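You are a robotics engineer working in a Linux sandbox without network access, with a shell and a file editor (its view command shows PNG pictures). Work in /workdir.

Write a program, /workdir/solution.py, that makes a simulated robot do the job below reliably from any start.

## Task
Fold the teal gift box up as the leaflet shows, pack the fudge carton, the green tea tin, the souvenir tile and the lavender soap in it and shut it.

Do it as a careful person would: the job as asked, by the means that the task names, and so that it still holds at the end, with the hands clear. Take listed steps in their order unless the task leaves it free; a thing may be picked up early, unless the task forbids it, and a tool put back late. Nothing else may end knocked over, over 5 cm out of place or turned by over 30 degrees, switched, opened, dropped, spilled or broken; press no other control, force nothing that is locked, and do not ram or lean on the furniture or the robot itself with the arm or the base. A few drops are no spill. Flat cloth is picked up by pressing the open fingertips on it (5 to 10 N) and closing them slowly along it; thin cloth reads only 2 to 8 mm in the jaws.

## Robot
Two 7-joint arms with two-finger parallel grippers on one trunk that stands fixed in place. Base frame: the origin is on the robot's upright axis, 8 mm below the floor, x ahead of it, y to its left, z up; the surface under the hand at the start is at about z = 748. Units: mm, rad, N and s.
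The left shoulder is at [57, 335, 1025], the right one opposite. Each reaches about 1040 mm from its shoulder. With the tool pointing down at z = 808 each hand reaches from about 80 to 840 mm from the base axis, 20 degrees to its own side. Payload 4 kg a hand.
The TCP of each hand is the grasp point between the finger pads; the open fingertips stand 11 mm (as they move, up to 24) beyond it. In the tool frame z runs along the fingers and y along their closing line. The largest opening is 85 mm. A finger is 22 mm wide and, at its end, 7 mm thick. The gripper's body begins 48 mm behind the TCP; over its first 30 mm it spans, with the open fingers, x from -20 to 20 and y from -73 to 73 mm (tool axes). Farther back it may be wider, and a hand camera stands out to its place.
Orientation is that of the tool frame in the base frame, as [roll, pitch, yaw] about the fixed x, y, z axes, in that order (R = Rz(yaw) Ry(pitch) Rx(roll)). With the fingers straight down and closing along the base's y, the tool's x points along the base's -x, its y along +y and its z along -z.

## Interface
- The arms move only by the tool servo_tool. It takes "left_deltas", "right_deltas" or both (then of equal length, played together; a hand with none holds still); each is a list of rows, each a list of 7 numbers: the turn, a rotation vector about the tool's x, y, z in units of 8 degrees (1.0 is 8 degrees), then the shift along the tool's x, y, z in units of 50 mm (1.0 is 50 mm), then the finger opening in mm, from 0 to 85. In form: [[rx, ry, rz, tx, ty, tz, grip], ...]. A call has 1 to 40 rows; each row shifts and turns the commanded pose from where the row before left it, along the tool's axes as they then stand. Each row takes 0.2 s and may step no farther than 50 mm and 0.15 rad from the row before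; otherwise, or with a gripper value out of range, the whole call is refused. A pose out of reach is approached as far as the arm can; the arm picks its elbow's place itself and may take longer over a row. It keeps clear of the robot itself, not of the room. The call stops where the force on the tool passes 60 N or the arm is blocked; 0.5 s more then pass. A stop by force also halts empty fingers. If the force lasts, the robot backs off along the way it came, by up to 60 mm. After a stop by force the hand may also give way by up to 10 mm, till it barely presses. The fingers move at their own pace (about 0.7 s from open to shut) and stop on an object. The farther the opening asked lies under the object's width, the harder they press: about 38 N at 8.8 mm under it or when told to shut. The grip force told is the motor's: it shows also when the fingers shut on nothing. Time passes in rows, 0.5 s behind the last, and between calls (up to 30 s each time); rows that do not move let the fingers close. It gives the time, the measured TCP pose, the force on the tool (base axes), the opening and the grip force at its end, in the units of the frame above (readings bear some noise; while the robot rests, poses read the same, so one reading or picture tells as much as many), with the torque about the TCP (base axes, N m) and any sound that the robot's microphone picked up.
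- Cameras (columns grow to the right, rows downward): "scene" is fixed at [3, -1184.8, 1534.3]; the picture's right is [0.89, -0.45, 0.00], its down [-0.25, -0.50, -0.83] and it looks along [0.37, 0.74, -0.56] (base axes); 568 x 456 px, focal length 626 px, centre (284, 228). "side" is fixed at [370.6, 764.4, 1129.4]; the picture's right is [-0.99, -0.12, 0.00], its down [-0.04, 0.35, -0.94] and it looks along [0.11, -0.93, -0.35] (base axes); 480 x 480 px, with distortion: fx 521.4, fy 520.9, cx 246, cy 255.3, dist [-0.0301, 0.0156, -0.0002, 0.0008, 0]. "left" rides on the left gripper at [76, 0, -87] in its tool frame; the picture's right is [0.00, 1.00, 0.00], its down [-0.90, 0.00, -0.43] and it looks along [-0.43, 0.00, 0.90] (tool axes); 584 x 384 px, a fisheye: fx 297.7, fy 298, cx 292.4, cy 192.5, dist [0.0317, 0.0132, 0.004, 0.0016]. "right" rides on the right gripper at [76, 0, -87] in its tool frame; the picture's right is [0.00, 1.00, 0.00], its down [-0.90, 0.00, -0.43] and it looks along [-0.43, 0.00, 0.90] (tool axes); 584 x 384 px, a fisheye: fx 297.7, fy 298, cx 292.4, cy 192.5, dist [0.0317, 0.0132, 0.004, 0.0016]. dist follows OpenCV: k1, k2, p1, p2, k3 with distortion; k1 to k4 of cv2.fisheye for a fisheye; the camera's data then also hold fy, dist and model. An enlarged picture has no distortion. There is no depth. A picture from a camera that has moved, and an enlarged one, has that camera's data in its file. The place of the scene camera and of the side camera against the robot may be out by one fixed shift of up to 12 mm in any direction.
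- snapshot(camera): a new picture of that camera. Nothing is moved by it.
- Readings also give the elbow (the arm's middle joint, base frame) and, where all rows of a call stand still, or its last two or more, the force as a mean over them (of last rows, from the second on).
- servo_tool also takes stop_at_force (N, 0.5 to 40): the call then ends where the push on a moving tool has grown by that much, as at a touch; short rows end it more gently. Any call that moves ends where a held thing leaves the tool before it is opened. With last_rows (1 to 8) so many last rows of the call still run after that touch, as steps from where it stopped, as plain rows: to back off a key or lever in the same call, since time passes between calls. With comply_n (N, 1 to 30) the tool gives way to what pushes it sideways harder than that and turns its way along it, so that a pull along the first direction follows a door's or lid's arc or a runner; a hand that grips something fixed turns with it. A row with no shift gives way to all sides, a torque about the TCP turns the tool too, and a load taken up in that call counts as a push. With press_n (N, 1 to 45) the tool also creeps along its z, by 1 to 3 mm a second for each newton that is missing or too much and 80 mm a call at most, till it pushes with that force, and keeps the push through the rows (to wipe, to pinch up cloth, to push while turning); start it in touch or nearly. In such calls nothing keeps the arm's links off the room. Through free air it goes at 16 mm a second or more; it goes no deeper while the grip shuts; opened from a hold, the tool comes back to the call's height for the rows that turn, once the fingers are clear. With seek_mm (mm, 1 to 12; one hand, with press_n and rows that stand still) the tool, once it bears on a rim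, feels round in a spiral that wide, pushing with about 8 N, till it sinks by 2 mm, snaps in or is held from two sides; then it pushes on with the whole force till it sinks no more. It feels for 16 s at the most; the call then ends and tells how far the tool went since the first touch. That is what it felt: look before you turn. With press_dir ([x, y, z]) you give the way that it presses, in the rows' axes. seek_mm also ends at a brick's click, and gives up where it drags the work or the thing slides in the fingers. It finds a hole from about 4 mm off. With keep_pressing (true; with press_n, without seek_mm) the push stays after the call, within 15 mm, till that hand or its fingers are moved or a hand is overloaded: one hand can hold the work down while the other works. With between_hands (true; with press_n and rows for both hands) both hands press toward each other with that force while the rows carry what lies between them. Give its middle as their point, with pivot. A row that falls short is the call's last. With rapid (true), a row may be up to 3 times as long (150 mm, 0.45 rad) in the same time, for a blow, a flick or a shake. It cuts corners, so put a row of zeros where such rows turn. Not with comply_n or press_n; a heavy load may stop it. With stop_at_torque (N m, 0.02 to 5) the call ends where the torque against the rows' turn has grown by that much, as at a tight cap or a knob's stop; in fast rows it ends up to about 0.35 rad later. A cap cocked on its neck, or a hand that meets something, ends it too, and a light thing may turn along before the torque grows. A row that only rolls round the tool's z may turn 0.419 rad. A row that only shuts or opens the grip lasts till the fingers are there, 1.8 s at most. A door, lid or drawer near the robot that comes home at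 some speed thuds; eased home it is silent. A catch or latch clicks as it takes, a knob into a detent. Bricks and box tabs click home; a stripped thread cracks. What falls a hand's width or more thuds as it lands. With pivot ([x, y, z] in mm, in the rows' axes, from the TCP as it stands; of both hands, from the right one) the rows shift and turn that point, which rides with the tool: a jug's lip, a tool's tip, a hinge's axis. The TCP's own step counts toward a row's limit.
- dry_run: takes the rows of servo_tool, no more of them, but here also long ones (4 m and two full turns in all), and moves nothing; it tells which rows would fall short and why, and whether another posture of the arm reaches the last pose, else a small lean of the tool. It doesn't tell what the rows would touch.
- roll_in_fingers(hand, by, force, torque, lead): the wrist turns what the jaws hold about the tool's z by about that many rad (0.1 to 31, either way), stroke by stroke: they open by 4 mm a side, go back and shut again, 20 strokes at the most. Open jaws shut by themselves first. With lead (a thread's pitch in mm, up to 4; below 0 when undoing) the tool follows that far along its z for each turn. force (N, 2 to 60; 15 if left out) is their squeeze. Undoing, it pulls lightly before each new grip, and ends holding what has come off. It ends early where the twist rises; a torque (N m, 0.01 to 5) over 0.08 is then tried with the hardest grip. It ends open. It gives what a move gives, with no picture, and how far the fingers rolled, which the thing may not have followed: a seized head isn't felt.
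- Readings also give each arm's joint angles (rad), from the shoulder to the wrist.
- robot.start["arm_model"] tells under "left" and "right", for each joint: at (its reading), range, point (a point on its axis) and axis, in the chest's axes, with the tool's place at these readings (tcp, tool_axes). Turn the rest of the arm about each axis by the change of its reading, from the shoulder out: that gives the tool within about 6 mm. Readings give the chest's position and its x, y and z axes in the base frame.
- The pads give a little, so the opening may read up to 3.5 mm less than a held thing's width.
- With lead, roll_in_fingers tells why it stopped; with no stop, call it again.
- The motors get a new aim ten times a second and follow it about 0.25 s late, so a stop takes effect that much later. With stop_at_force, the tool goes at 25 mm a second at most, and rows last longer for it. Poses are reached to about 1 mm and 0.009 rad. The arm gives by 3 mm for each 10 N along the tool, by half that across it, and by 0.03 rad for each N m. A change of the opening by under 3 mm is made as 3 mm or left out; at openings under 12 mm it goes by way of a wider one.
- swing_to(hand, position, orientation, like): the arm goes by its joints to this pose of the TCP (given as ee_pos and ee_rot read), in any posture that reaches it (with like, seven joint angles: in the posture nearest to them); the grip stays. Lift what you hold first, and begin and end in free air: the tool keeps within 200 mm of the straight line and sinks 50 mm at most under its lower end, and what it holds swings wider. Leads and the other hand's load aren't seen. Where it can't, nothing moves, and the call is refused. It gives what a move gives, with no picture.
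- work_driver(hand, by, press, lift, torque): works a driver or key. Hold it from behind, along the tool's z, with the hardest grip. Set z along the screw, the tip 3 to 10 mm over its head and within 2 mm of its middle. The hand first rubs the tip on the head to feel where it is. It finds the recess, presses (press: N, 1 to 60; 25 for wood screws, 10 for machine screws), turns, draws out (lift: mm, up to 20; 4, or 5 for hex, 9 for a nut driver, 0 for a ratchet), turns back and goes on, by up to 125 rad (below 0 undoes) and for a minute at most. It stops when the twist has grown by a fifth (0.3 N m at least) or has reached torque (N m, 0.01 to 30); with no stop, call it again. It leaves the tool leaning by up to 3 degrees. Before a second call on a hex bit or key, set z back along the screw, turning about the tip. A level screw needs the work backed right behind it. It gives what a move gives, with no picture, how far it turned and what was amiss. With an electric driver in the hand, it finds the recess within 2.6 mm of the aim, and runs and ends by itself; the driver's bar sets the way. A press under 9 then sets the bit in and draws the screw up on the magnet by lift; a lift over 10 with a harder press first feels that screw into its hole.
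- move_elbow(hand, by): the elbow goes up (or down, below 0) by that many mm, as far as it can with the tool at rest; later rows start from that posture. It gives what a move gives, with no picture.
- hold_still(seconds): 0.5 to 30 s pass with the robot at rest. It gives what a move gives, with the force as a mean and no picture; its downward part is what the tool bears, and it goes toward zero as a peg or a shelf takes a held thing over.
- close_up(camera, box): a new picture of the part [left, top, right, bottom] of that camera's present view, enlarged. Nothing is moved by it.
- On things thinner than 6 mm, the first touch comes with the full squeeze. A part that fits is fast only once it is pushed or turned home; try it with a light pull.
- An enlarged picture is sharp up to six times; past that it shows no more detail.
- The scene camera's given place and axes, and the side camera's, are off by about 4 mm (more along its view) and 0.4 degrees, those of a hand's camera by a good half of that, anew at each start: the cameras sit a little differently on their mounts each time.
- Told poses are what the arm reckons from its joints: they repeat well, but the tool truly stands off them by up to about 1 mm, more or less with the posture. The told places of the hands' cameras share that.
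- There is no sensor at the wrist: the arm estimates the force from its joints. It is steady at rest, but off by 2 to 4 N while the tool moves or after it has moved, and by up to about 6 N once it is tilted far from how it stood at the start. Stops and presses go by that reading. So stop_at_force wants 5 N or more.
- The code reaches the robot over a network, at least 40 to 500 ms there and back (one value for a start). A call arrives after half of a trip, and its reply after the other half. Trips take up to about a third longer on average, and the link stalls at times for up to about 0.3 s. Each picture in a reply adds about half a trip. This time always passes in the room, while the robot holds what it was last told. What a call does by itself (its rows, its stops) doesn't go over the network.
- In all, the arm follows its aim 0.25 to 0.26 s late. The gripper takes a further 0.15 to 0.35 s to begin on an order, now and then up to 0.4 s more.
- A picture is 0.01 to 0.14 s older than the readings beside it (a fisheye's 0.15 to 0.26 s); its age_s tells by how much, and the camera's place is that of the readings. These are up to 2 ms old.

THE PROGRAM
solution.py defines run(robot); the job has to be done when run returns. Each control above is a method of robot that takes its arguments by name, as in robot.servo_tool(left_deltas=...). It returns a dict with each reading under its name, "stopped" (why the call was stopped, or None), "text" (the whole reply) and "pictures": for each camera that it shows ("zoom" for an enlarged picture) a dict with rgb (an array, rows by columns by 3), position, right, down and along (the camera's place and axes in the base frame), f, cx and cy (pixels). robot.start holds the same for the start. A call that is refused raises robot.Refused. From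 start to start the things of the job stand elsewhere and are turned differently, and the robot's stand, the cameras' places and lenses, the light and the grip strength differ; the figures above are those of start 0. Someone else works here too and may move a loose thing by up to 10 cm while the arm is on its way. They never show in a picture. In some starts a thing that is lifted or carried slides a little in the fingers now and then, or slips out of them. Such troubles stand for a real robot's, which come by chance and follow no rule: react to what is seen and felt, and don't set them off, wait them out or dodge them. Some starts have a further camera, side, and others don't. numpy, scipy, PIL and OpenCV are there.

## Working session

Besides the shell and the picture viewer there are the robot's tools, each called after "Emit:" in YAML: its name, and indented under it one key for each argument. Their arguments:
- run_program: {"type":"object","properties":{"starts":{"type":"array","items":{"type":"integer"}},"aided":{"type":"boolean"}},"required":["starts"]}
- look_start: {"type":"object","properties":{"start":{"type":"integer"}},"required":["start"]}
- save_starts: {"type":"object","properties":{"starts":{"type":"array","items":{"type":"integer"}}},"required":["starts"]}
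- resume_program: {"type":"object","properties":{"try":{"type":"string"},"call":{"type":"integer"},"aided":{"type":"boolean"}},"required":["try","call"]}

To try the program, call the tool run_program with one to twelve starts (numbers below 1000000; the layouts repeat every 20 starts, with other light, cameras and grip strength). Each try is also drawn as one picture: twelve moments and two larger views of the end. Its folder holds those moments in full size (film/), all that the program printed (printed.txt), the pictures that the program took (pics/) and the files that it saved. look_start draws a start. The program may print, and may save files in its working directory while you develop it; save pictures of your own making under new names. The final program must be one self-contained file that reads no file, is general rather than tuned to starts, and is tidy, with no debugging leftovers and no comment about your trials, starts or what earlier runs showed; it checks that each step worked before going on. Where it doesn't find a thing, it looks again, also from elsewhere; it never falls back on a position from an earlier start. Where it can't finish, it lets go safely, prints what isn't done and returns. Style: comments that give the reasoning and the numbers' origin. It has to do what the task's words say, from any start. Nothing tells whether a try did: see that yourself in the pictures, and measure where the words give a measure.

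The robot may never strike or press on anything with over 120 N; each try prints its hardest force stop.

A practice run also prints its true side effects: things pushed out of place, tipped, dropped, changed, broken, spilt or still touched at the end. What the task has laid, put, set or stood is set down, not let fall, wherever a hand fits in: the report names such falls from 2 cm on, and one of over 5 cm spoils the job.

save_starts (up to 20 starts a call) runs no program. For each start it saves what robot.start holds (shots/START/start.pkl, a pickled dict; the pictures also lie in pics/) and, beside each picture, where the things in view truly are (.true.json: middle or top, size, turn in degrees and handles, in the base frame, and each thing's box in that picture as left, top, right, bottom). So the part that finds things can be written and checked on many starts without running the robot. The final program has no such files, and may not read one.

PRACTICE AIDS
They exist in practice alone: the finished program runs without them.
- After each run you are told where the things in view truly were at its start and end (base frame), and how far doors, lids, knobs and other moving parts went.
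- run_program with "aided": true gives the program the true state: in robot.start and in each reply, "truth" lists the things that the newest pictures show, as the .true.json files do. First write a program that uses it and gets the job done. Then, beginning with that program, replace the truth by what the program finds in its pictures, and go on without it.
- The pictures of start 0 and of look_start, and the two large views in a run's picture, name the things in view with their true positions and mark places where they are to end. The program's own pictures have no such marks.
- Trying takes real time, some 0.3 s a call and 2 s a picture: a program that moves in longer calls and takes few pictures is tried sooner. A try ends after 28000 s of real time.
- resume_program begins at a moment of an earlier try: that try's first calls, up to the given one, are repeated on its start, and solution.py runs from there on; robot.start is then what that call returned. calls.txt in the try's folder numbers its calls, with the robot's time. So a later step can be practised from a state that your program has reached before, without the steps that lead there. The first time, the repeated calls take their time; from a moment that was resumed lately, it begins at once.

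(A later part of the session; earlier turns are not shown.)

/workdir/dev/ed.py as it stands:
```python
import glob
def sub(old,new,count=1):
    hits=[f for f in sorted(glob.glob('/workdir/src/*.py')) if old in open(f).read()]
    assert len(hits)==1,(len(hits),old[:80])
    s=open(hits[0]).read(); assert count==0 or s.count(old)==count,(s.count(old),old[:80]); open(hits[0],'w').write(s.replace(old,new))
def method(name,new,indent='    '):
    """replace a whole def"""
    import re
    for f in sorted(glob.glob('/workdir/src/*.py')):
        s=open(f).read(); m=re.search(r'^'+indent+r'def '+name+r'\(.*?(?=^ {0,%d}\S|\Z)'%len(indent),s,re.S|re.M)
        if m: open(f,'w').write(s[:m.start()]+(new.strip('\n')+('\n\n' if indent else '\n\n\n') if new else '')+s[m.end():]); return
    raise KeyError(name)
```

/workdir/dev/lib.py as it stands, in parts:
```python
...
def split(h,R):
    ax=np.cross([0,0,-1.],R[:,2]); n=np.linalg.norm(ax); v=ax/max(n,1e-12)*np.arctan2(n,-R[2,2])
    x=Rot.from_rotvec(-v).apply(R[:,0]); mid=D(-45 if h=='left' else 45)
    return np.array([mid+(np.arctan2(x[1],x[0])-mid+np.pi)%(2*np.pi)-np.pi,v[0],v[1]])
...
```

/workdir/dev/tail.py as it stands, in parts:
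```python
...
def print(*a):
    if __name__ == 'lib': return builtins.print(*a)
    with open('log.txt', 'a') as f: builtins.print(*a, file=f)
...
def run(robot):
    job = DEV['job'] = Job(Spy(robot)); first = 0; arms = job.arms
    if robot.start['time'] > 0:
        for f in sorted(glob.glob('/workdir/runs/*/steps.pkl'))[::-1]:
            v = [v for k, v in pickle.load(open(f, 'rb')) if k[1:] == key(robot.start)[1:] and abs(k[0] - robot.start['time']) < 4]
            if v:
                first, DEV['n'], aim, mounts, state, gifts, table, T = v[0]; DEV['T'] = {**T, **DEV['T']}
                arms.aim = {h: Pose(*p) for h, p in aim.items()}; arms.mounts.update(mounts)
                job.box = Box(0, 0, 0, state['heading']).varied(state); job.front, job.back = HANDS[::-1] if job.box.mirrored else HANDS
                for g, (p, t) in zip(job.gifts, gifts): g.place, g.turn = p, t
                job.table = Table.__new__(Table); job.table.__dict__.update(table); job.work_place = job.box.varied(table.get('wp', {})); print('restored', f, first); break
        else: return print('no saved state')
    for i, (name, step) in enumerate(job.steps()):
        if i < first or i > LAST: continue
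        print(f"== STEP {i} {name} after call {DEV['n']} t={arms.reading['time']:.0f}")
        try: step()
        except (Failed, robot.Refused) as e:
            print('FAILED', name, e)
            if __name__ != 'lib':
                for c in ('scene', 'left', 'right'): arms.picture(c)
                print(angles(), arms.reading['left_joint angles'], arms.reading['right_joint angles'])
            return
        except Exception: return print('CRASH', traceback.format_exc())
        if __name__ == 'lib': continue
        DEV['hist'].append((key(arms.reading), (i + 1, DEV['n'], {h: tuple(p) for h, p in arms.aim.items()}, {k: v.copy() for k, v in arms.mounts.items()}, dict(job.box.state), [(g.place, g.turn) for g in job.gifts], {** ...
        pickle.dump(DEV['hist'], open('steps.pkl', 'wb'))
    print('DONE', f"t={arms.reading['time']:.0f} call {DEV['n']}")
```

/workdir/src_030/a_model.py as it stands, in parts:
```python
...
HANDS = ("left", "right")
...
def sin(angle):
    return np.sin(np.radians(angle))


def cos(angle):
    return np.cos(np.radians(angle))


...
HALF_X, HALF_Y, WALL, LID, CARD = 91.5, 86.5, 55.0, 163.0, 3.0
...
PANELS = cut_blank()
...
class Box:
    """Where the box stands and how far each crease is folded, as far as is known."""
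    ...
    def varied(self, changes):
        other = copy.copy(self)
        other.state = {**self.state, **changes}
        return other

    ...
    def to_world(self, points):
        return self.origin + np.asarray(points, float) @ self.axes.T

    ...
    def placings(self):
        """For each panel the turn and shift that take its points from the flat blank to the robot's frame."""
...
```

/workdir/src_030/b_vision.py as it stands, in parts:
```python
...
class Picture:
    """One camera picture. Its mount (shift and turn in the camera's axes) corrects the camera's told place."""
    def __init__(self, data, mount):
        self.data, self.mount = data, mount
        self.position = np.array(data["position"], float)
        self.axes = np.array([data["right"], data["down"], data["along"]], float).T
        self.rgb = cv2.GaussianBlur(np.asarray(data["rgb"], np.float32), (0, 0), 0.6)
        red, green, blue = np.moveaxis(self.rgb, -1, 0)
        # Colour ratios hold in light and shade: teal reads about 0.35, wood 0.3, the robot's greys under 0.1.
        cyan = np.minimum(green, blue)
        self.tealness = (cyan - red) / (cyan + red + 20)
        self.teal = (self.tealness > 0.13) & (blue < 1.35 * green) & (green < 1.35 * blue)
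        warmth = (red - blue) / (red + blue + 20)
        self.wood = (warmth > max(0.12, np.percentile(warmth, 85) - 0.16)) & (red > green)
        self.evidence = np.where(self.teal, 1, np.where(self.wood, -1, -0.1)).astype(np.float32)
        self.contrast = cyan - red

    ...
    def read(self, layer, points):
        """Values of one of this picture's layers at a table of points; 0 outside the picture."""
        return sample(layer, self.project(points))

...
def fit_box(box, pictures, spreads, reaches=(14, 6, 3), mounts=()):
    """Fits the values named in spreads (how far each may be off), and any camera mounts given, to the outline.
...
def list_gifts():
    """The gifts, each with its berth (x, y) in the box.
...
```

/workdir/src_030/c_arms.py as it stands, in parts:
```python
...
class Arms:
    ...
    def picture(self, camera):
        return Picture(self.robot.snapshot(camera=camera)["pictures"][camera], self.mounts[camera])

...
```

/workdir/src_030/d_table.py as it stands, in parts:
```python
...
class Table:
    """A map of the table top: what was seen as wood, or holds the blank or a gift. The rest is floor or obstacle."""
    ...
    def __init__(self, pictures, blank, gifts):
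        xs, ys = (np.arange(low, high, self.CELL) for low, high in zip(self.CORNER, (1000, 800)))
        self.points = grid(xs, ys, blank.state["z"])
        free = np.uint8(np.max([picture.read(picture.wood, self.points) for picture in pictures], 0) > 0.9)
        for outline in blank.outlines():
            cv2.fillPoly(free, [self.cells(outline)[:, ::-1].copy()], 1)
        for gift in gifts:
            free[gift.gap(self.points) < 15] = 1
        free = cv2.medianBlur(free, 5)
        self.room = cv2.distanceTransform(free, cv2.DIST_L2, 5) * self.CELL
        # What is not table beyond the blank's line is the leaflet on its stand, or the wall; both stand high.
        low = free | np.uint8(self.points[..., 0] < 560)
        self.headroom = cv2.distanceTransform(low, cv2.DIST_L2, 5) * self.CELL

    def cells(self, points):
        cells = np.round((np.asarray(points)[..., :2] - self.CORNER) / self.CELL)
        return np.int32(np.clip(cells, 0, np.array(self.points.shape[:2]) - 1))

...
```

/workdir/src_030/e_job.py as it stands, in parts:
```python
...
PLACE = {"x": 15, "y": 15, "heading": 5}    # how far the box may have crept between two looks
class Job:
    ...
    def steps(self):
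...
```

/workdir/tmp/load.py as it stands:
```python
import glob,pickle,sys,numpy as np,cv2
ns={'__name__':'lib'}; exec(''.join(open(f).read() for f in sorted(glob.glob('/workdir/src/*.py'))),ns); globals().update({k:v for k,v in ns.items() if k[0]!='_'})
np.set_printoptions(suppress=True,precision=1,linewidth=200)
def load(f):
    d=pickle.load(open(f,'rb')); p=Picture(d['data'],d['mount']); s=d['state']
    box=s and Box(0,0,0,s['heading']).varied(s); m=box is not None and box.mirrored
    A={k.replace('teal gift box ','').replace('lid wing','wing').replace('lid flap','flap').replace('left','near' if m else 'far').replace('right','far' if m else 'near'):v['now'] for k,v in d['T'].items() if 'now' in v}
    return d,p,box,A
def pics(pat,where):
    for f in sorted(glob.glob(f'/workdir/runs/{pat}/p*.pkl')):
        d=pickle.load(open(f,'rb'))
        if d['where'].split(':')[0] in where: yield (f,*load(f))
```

View /workdir/tmp/m.png

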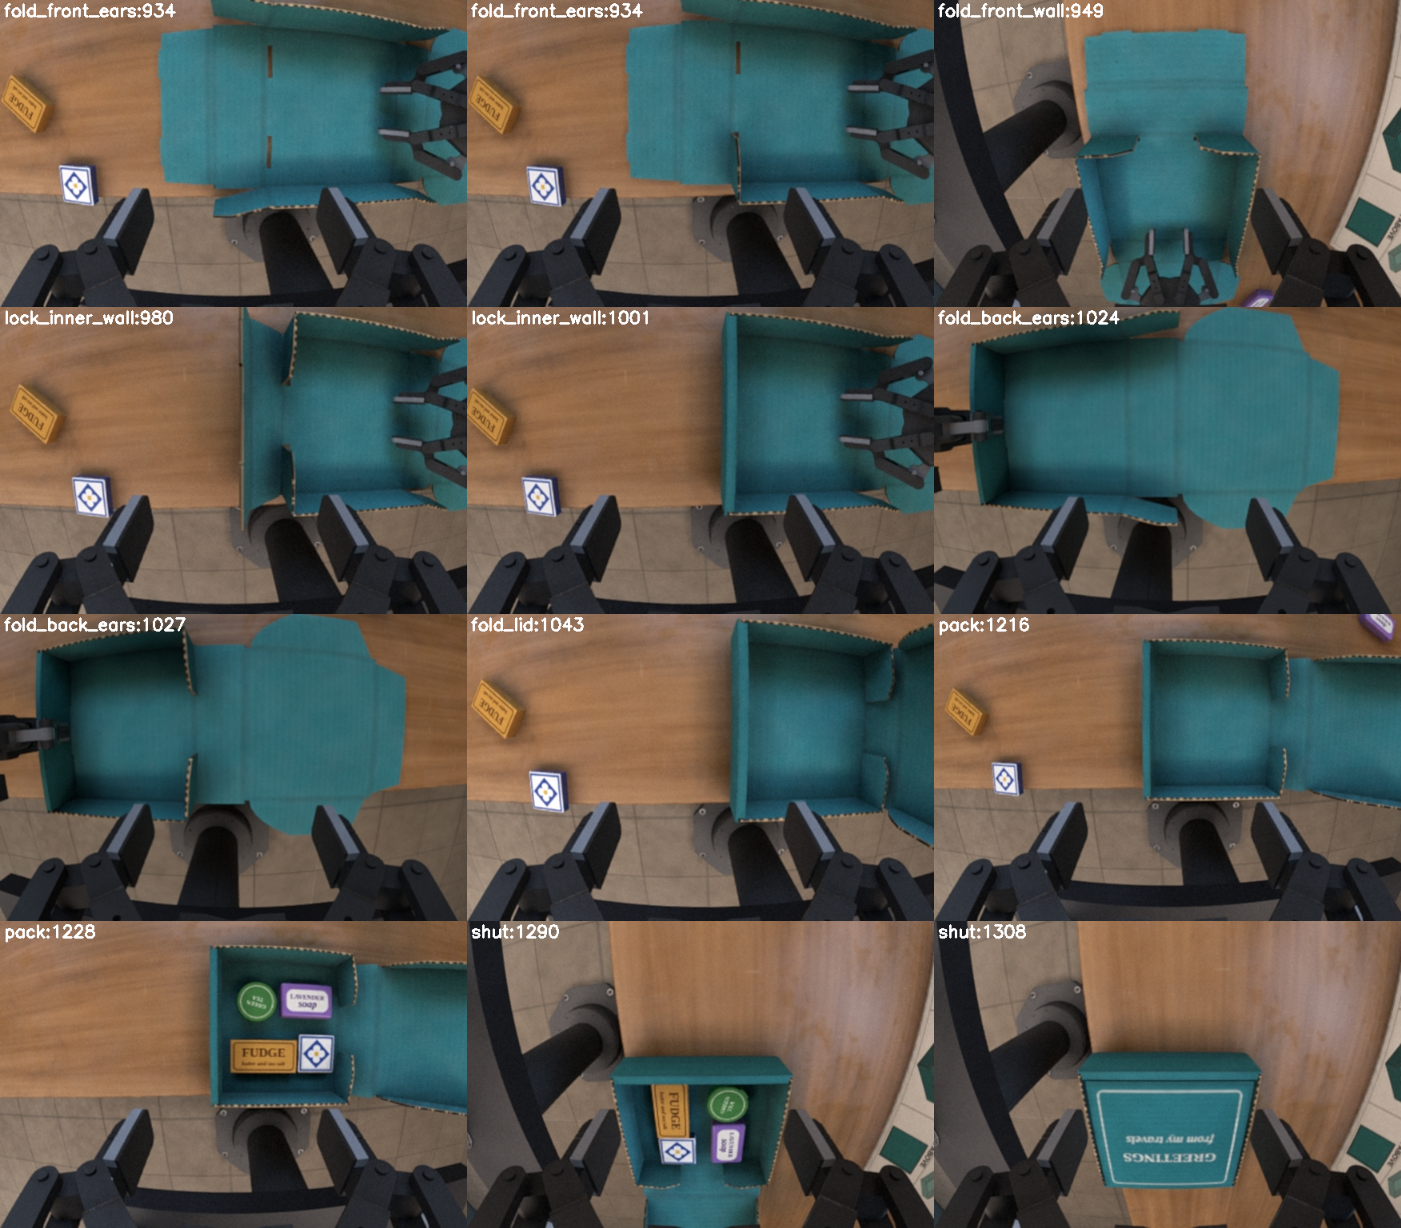

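```bash
cd /workdir/tmp && cat > t2.py <<'E'
from load import *
def ear_angle(box, picture, name):
    ends = PANELS[name][3][1:3]
    rim = np.array([[(*point, CARD / 2 + aside) for point in np.linspace(*ends, 30)[10:]] for aside in (-6, 0, 6)])
    def ridge(angle):
        turn, shift = box.varied({name: angle}).placings()[name]
        before, on, behind = picture.read(picture.tealness, rim @ turn.T + shift).mean(1)
        return min(before, behind) - on
    return max((round(float(ridge(a)),2),a) for a in range(40,131,2))
for pat in ('030_*','029_*'):
  last=None
  for f,d,p,box,A in pics(pat,['fold_front_ears','fold_front_wall','fold_back_ears']):
    box,n=fit_box(box,[p],PLACE); k='back' if 'back' in d['where'] else 'front'
    r=f.split('/')[-2]
    if r!=last: print('\n',r[-3:],end=' '); last=r
    print(*['%.2f %d(%d)'%(*ear_angle(box,p,f'{e} {k} ear'),A[f'{e} {k} ear']) for e in('near','far')],end=' | ')
E
python3 t2.py
cat > t3.py <<'E'
from load import *
import json
ims=[]
for r in sorted(glob.glob('/workdir/runs/0[23][09]_start*'),key=lambda r:int(r.split('start')[1])%20):
    if '/020' in r: continue
    n=int(r.split('start')[1]); H=pickle.load(open(r+'/steps.pkl','rb'))[0][1]; state,gs=H[4],H[5]
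    P=[p for f,d,p,b,A in pics(r.split('/')[-1],['survey'])]
    box=Box(0,0,0,state['heading']).varied(state); G=list_gifts()
    for g,(p,t) in zip(G,gs): g.place,g.turn=p,t
    T=Table(P,box,G)
    wood=cv2.medianBlur(np.uint8(np.max([p.read(p.wood,T.points) for p in P],0)>.9),5)
    im=np.dstack([wood*80,(T.room>0)*120,wood*200]).astype(np.uint8)
    for sx in(-1,1):
        for c in T.cells(box.to_world([(sx*105,-155,0),(sx*98,316,0)])): cv2.circle(im,(int(c[1]),int(c[0])),1,(255,255,255),-1)
    im=np.ascontiguousarray(im[::-1,::-1]); cv2.putText(im,str(n),(3,175),0,.5,(255,255,255)); ims.append(cv2.copyMakeBorder(im,1,1,1,1,0,value=(255,0,0)))
while len(ims)%4: ims.append(ims[0]*0)
cv2.imwrite('m.png',np.vstack([np.hstack(ims[i:i+4]) for i in range(0,len(ims),4)]))
E
python3 t3.py
```

```text
 100 0.03 84(-12) 0.02 82(-17) | 0.34 88(85) 0.01 70(-17) | 0.40 88(85) 0.38 84(84) | -0.00 130(-12) 0.01 72(-17) | 0.39 84(84) 0.39 82(84) | 
 101 0.01 82(-14) 0.02 82(-12) | 0.43 88(85) 0.01 70(-12) | 0.47 86(85) 0.37 84(83) | 0.02 102(-14) 0.01 72(-12) | 0.41 86(85) 0.36 82(84) | 
 102 0.03 84(-15) 0.01 84(-12) | 0.33 88(86) 0.01 74(-12) | 0.39 88(86) 0.36 86(85) | 0.01 72(-15) -0.00 120(-12) | 0.42 84(84) 0.38 84(84) | 
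 103 -0.00 130(-13) 0.03 84(-12) | 0.41 88(85) 0.02 84(-12) | 0.42 88(85) 0.38 84(84) | 0.01 122(-13) 0.02 70(-12) | 0.42 84(84) 0.40 82(84) | 
 106 0.01 84(-12) 0.03 84(-12) | 0.33 86(84) 0.03 84(-12) | 0.44 86(84) 0.40 86(85) | -0.00 128(-12) -0.00 120(-12) | 0.40 86(84) 0.39 84(83) | 
 108 0.02 84(-12) 0.02 84(-12) | 0.35 88(85) 0.01 84(-12) | 0.43 86(84) 0.40 84(83) | -0.00 116(-12) 0.01 74(-12) | 0.42 86(85) 0.41 84(84) | 
 109 0.03 84(-12) 0.03 84(-14) | 0.34 88(86) 0.01 84(-14) | 0.39 88(86) 0.40 86(86) | -0.00 126(-12) -0.00 118(-14) | 0.37 86(85) 0.40 84(83) | 
 113 0.01 82(-15) 0.03 84(-14) | 0.30 86(84) 0.02 84(-14) | 0.35 84(84) 0.34 84(84) | 0.00 128(-15) 0.01 110(-14) | 0.34 84(85) 0.36 82(83) | 
 116 0.03 84(-13) 0.03 84(-12) | 0.36 88(84) 0.02 84(-12) | 0.43 86(84) 0.39 84(85) | -0.00 130(-13) 0.01 90(-12) | 0.38 84(83) 0.42 84(86) | 
 118 0.01 86(-14) 0.04 84(-12) | 0.23 86(85) 0.03 84(-12) | 0.36 86(85) 0.32 84(83) | 0.01 74(-14) 0.01 102(-12) | 0.34 84(85) 0.36 84(84) | 
 119 0.04 82(-16) 0.03 84(-12) | 0.32 84(84) 0.02 84(-12) | 0.41 84(84) 0.32 84(83) | -0.00 122(-16) 0.01 92(-12) | 0.34 82(84) 0.34 80(84) | 
 t10 -0.00 128(-22) 0.02 84(-17) | 0.41 90(86) 0.01 84(-17) | 0.43 88(86) 0.39 84(83) | -0.00 128(-22) 0.01 70(-17) | 0.45 86(85) 0.38 82(83) | 
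 t11 0.01 130(-24) 0.03 84(-12) | 0.34 90(87) 0.01 72(-12) | 0.34 90(87) 0.40 84(84) | 0.01 92(-24) 0.01 100(-12) | 0.41 86(85) 0.40 82(83) | 
 t12 0.04 84(-19) 0.03 84(-18) | 0.33 84(84) 0.03 84(-18) | 0.43 84(84) 0.35 84(83) | 0.01 110(-19) 0.01 72(-18) | 0.40 88(85) 0.41 84(82) | 
 t14 -0.00 130(-23) 0.01 84(-16) | 0.27 86(84) 0.01 84(-16) | 0.37 84(84) 0.37 84(84) | 0.00 120(-23) 0.01 104(-16) | 0.38 86(85) 0.39 84(83) | 
 rt4 0.01 84(-6) 0.02 84(-15) | 0.29 86(84) 0.02 84(-15) | 0.38 86(84) 0.37 84(83) | 0.01 74(-6) -0.00 106(-15) | 0.38 84(84) 0.34 84(85) | 
 rt5 0.03 84(-19) 0.03 84(-11) | 0.36 90(87) 0.01 84(-11) | 0.40 88(87) 0.40 84(83) | -0.00 130(-19) 0.01 96(-11) | 0.44 86(85) 0.43 82(83) | 
```

View /workdir/tmp/m.png

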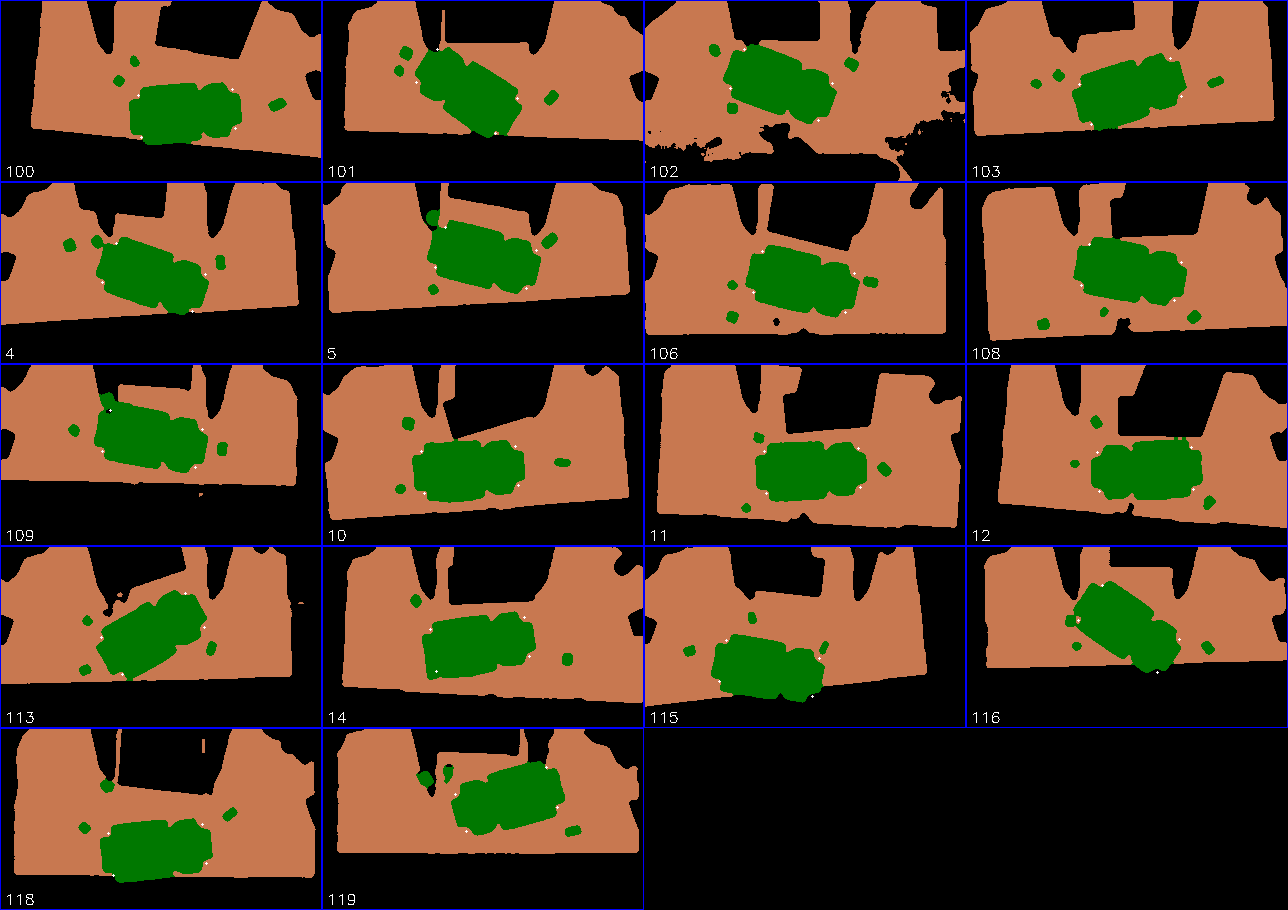

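```bash
cd /workdir && PYTHONPATH=dev python3 - <<'E'
from ed import *
sub('''        warmth = (red - blue) / (red + blue + 20)
        self.wood = (warmth > max(0.12, np.percentile(warmth, 85) - 0.16)) & (red > green)''',
'''        self.warmth = (red - blue) / (red + blue + 20)
        self.wood = (self.warmth > max(0.12, np.percentile(self.warmth, 85) - 0.16)) & (red > green)''')
sub('''        free = cv2.medianBlur(free, 5)
        self.room = cv2.distanceTransform(free, cv2.DIST_L2, 5) * self.CELL
''','''        free = cv2.medianBlur(free, 5)
        self.inset = self.measure_inset(pictures)
        self.room = np.clip(self.inset, 0, cv2.distanceTransform(free, cv2.DIST_L2, 5) * self.CELL)
''')
sub('''    def cells(self, points):''','''    def measure_inset(self, pictures):
        """How far each point lies inside the table's near edge and its ends.

        In a warm light the floor passes for wood, but the edges still show as long, straight steps in colour.
        """
        warmth = np.max([picture.read(picture.warmth, self.points) for picture in pictures], 0)
        slopes = np.stack(np.gradient(cv2.GaussianBlur(warmth, (0, 0), 1)), -1)

        def edge(inward, farthest):
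            """The length of the longest step up across this bearing, and how far beyond it each point lies."""
            normal = (cos(inward), sin(inward))
            beyond = self.points[..., :2] @ normal
            steps = np.clip(slopes @ normal / 0.04, -1, 1) * self.CELL    # wood is some 0.15 warmer than the floor
            lengths, lines = np.histogram(beyond, np.arange(-1000, farthest, self.CELL), weights=steps)
            return lengths.max(), beyond - lines[lengths.argmax()] - self.CELL / 2

        skew = max(np.arange(-20, 20.1, 0.5), key=lambda each: edge(each, 560)[0])
        edges = [edge(skew, 560), edge(skew + 90, -420), edge(skew - 90, -420)]
        return np.min([inset for length, inset in edges if length > 200], 0, initial=1000)

    def cells(self, points):''')
E
cd tmp && python3 - <<'E'
s=open('t3.py').read()
s=s.replace("    box=Box(0,0,0,state","    S=pickle.load(open(f'/workdir/shots/{n}/start.pkl','rb')) if n<20 else None\n    P+=[Picture(S['pictures'][h],np.zeros(6)) for h in HANDS] if S else []\n    box=Box(0,0,0,state")
s=s.replace("    for sx in(-1,1):","    w=np.max([p.read(p.warmth,T.points) for p in P],0); im=np.uint8(np.clip(np.dstack([w*500]*3),0,255)); im[np.abs(T.inset)<2.6]=(0,0,255)\n    for sx in(-1,1):")
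open('t3.py','w').write(s)
E
python3 t3.py
```

```text
(no output)
```

View /workdir/tmp/m.png

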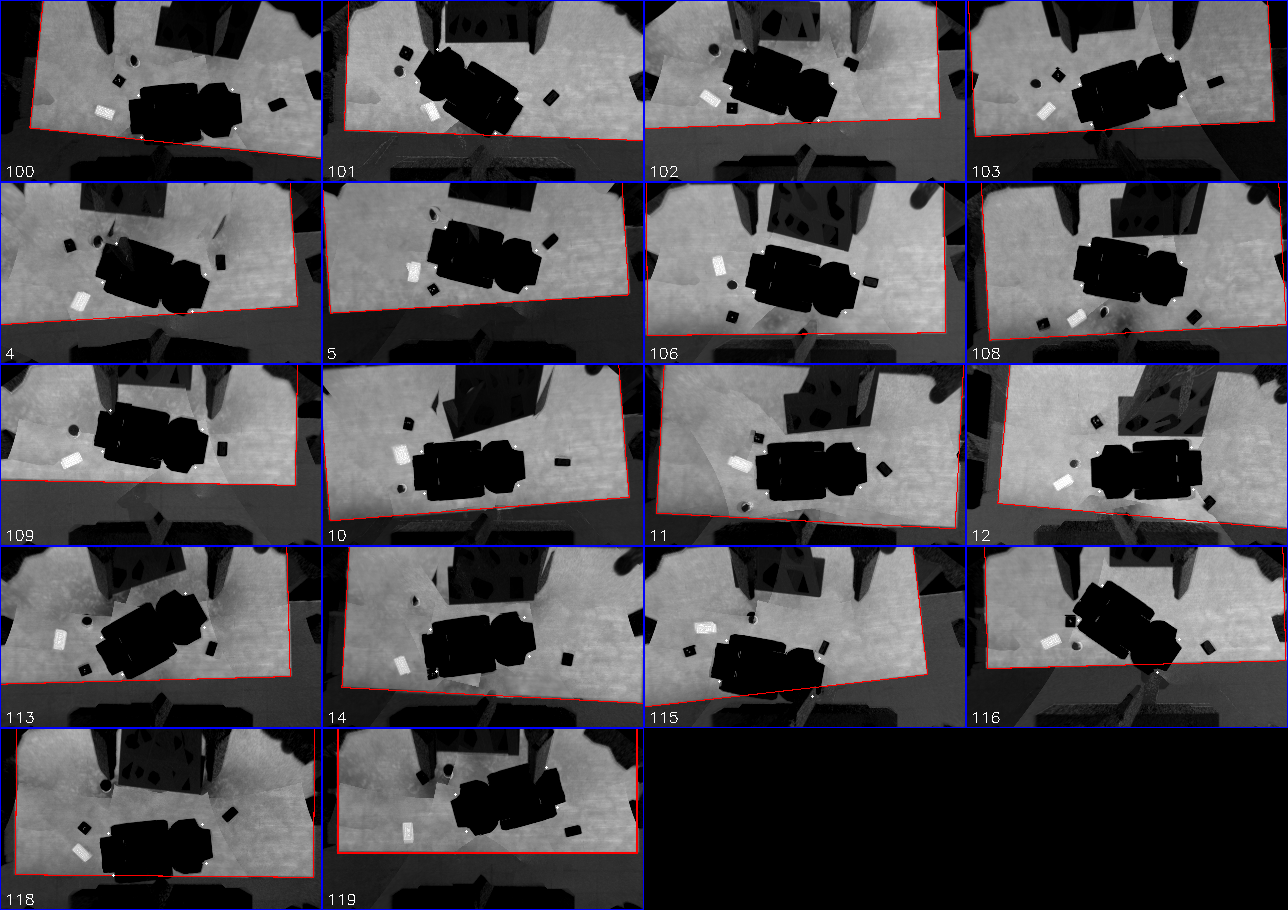

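```bash
cd /workdir && grep -h "FIT.*lock_inner_wall" runs/030_*/log.txt | sed -E 's/.*n=/n=/; s/x=.*h=[-0-9.]+//' | tr '\n' ';'; echo; grep -h "FIT.*shut:1308" runs/030_*/log.txt | sed -E 's/.*n=/n=/; s/x=.*h=[-0-9.]+//' | tr '\n' ';'; echo; for s in runs/030_*; do grep -c "lock_inner_wall:993" $s/log.txt; done | tr '\n' ' '; echo; grep -h "FIT" runs/030_*/log.txt | sed -E 's/.*#[0-9]+ ([a-z_]+:[0-9]+) n=([0-9]+).*/\1 \2/' | sort -k1,1 -k2,2n | awk '{if($1!=l){printf "\n%s:",$1;l=$1} printf " %s",$2}'; cd tmp; python3 - <<'E'
from load import *
print()
for f,d,p,box,A in pics('030*',['shut']):
    if '1290' in d['where']: print([round(A[k]) for k in('back wall','lid','flap','near wing','far wing','near side','far side')],end=' ')
E
sed -n '/== STEP 5/,/== STEP 6/p' ../runs/030_start100/log.txt | cut -c1-150 | grep -v NOTE
```

```text
n=58  fw=48.4 wt=30.0 true(-0,-0,1 -0.4°) ;n=81  fw=90.0 true(-3,1,1 -0.0°) ;n=39  fw=47.3 wt=30.0 true(1,0,-0 -0.0°) ;n=74  fw=90.0 true(-0,1,-0 0.4°) ;n=40  fw=45.9 wt=30.0 true(1,-1,0 0.7°) ;n=82  fw=90.0 true(0,1,0 -0.1°) ;n=43  fw=48.2 wt=30.0 true(0,1,0 0.2°) ;n=85  fw=90.0 true(-0,1,0 0.1°) ;n=52  fw=48.6 wt=30.0 true(-1,1,0 0.5°) ;n=95  fw=88.8 true(-1,0,0 0.2°) ;n=52  fw=47.8 wt=30.0 true(0,2,-0 0.4°) ;n=107  fw=90.0 true(-1,2,-0 -0.0°) ;n=63  fw=46.4 wt=30.0 true(1,1,0 0.0°) ;n=83  fw=88.6 true(-1,1,0 -0.1°) ;n=41  fw=49.4 wt=30.0 true(-1,2,0 0.6°) ;n=79  fw=88.3 true(-2,2,0 -0.5°) ;n=53  fw=47.8 wt=30.0 true(-1,2,0 0.4°) ;n=91  fw=90.0 true(-1,2,0 -0.0°) ;n=49  fw=42.8 wt=30.0 true(-2,1,-0 -0.6°) ;n=77  fw=88.6 true(1,2,-0 0.3°) ;n=45  fw=48.0 wt=30.0 true(-0,1,-0 0.3°) ;n=88  fw=88.2 true(-2,2,-0 0.7°) ;
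n=97  l=88.3 true(-1,-0,1 -0.2°) ;n=109  l=87.8 true(-1,-0,-0 -0.4°) ;n=75  l=88.8 true(1,-1,0 0.5°) ;n=91  l=87.2 true(-1,-1,0 0.5°) ;n=87  l=88.7 true(-1,-1,0 -0.6°) ;n=89  l=89.0 true(-1,0,-0 0.2°) ;n=90  l=87.9 true(1,0,0 0.5°) ;n=101  l=87.5 true(-1,-1,0 0.2°) ;n=79  l=87.9 true(-0,0,0 0.0°) ;n=109  l=87.4 true(1,0,-0 -0.4°) ;n=95  l=88.0 true(-1,1,-0 0.2°) ;
3 2 2 2 1 2 1 2 0 2 2 2 

fold_back_ears:1024: 128 129 130 133 135 136 138 141 158 160 169
fold_back_ears:1027: 133 138 140 142 142 143 147 157 157 160 186
fold_front_ears:934: 87 89 90 97 97 100 101 101 101 102 104 104 105 106 107 111 113 114 119 119 122 124
fold_front_wall:949: 116 119 120 121 127 128 139 139 140 156 157
fold_lid:1043: 48 52 53 54 55 56 57 59 59 60 66
fold_sides:850: 72 72 73 73 79 102 108 110 113 116 121 123 124 124 132 134 135 139 146 150 151 151
fold_sides:857: 68 73 74 78 79 79 81 81 82 83 85 86 87 87 90 103 108 112 113 119 120 122 127 148 166
lock_inner_wall:1001: 74 77 79 81 82 83 85 88 91 95 107
lock_inner_wall:980: 39 40 41 43 45 49 52 52 53 58 63
measure_blank:800: 205 268 270 284 308 313 316 320 329 366 373 398 471 474 502 506 507 541 546 652 686 748 769
pack:1216: 67 74 77 78 81 84 93 94 95 100 106
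pack:1228: 66 82 84 84 89 89 90 93 96 100 101
shut:1290: 81 84 92 93 100 102 104 104 108 111 115
shut:1308: 75 79 87 89 90 91 95 97 101 109 109
survey:754: 434 520 529 555 564 566 597 599 602 619 664 725
[38, 0, 60, 94, 96, 89, 89] [38, 0, 60, 95, 97, 89, 89] [38, 0, 60, 95, 97, 89, 89] [39, 0, 60, 95, 94, 89, 89] [38, 0, 60, 93, 94, 89, 89] [39, 0, 60, 95, 98, 89, 89] [39, 0, 60, 97, 97, 89, 89] [38, 0, 60, 94, 97, 89, 89] [39, 0, 60, 95, 95, 89, 89] [39, 0, 60, 95, 96, 90, 89] [39, 0, 60, 93, 96, 89, 89] == STEP 5 rolling the inner wall in after call 121 t=318
#122 320s lock_inner_wall:980 l 49,-140,155 g1,0,-1 F2,-1,-2 w85.1/0 | true(-1,-1,1 -0.3°)
  FIT #123 lock_inner_wall:980 n=58 x=489.8 y=55.0 h=-91.6 fw=48.4 wt=30.0 true(-0,-0,1 -0.4°) 
#124 323s lock_inner_wall:981 l 0,-182,51 g0,0,0 F0,1,2 w60.4/0 | true(0,0,1 -0.4°)
#125 326s lock_inner_wall:982 l 0,-107,55 g0,0,0 F1,-2,1 w60.0/0 | fw=76 iw=2 ffe=88 nfe=88 ns=86 wt=46 true(0,0,1 -0.4°)
#127 332s lock_inner_wall:983 l -1,-68,34 g-1,0,1 F0,-1,6 w38.8/1 r 0,55,11 g0,0,0 F-1,-1,2 w40.1/0 | fw=90 iw=27 ffe=92 fs=90 nfe=92 ns=90 wt=98 true
#128 335s lock_inner_wall:985 l -1,-70,29 g0,0,0 F1,0,1 w35.9/2 r 0,55,11 g0,0,0 F-1,-2,1 w40.1/0 | iw=36 ffe=91 nfe=91 true(0,0,1 -0.4°)
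#129 337s lock_inner_wall:985 l -1,-72,24 g0,0,0 F0,0,1 w30.0/2 r 0,55,11 g0,0,0 F0,-2,1 w40.1/0 | iw=48 true(0,1,1 0.6°)
#130 339s lock_inner_wall:985 l -1,-76,22 g0,0,0 F0,-1,1 w22.8/4 r 0,55,11 g0,0,0 F0,-3,1 w40.1/0 | iw=60 true(0,1,1 0.6°)
#131 340s lock_inner_wall:987 l 0,-73,19 g0,0,0 F-1,0,2 w31.9/1 | iw=51 ffe=90 nfe=90 wt=97 true(0,0,1 0.6°)
#132 342s lock_inner_wall:988 l 0,-72,10 g0,0,1 F0,0,2 w31.9/2 | iw=56 true(0,0,1 0.6°)
#133 344s lock_inner_wall:989 l 0,-78,10 g0,-1,1 F-1,-2,4 w9.1/42 | iw=109 wt=71 true(-1,6,1 0.6°)
#134 347s lock_inner_wall:993 l -2,-82,14 g-2,0,5 F-1,-2,8 w10.1/42 | bw=2 iw=106 wt=74 true(-2,1,1 0.6° t1)
#135 350s lock_inner_wall:993 l -2,-82,14 g-2,1,5 F4,-3,6 w10.1/42 | iw=103 wt=77 true(-2,2,1 -0.4° t2)
#136 353s lock_inner_wall:993 l -2,-82,14 g-2,0,5 F2,-3,7 w10.1/42 | iw=101 wt=79 true(-2,2,1 -0.4° t2)
#137 354s lock_inner_wall:997 l 0,-84,10 g0,0,0 F1,-1,-1 w9.1/42 | bw=0 true(0,0,1 0.6°)
#138 356s lock_inner_wall:998 l 0,-84,10 g0,0,0 F1,-1,-1 w25.3/0 | true(-1,0,1 0.6°)
#139 357s lock_inner_wall:999 l 0,-84,75 g0,0,0 F1,-1,0 w25.3/0 | true(-1,0,1 0.6°)
#140 359s lock_inner_wall:1001 l 48,-110,155 g0,0,0 F0,-1,-2 w85.1/0 | true(-1,0,1 0.6°)
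  FIT #141 lock_inner_wall:1001 n=81 x=488.5 y=56.1 h=-91.0 fw=90.0 true(-3,1,1 -0.0°) 
#142 362s lock_inner_wall:1005 l 0,-82,70 g0,0,0 F0,0,0 w0.0/34 | ns=89 true(-3,1,1 -0.0°)
#143 364s lock_inner_wall:1006 l -1,-84,69 g-1,0,1 F-1,0,-1 w0.0/34 | iw=97 wt=82 true(-3,1,1 -0.0°)
== STEP 6 folding in the back ears after call 143 t=364
```

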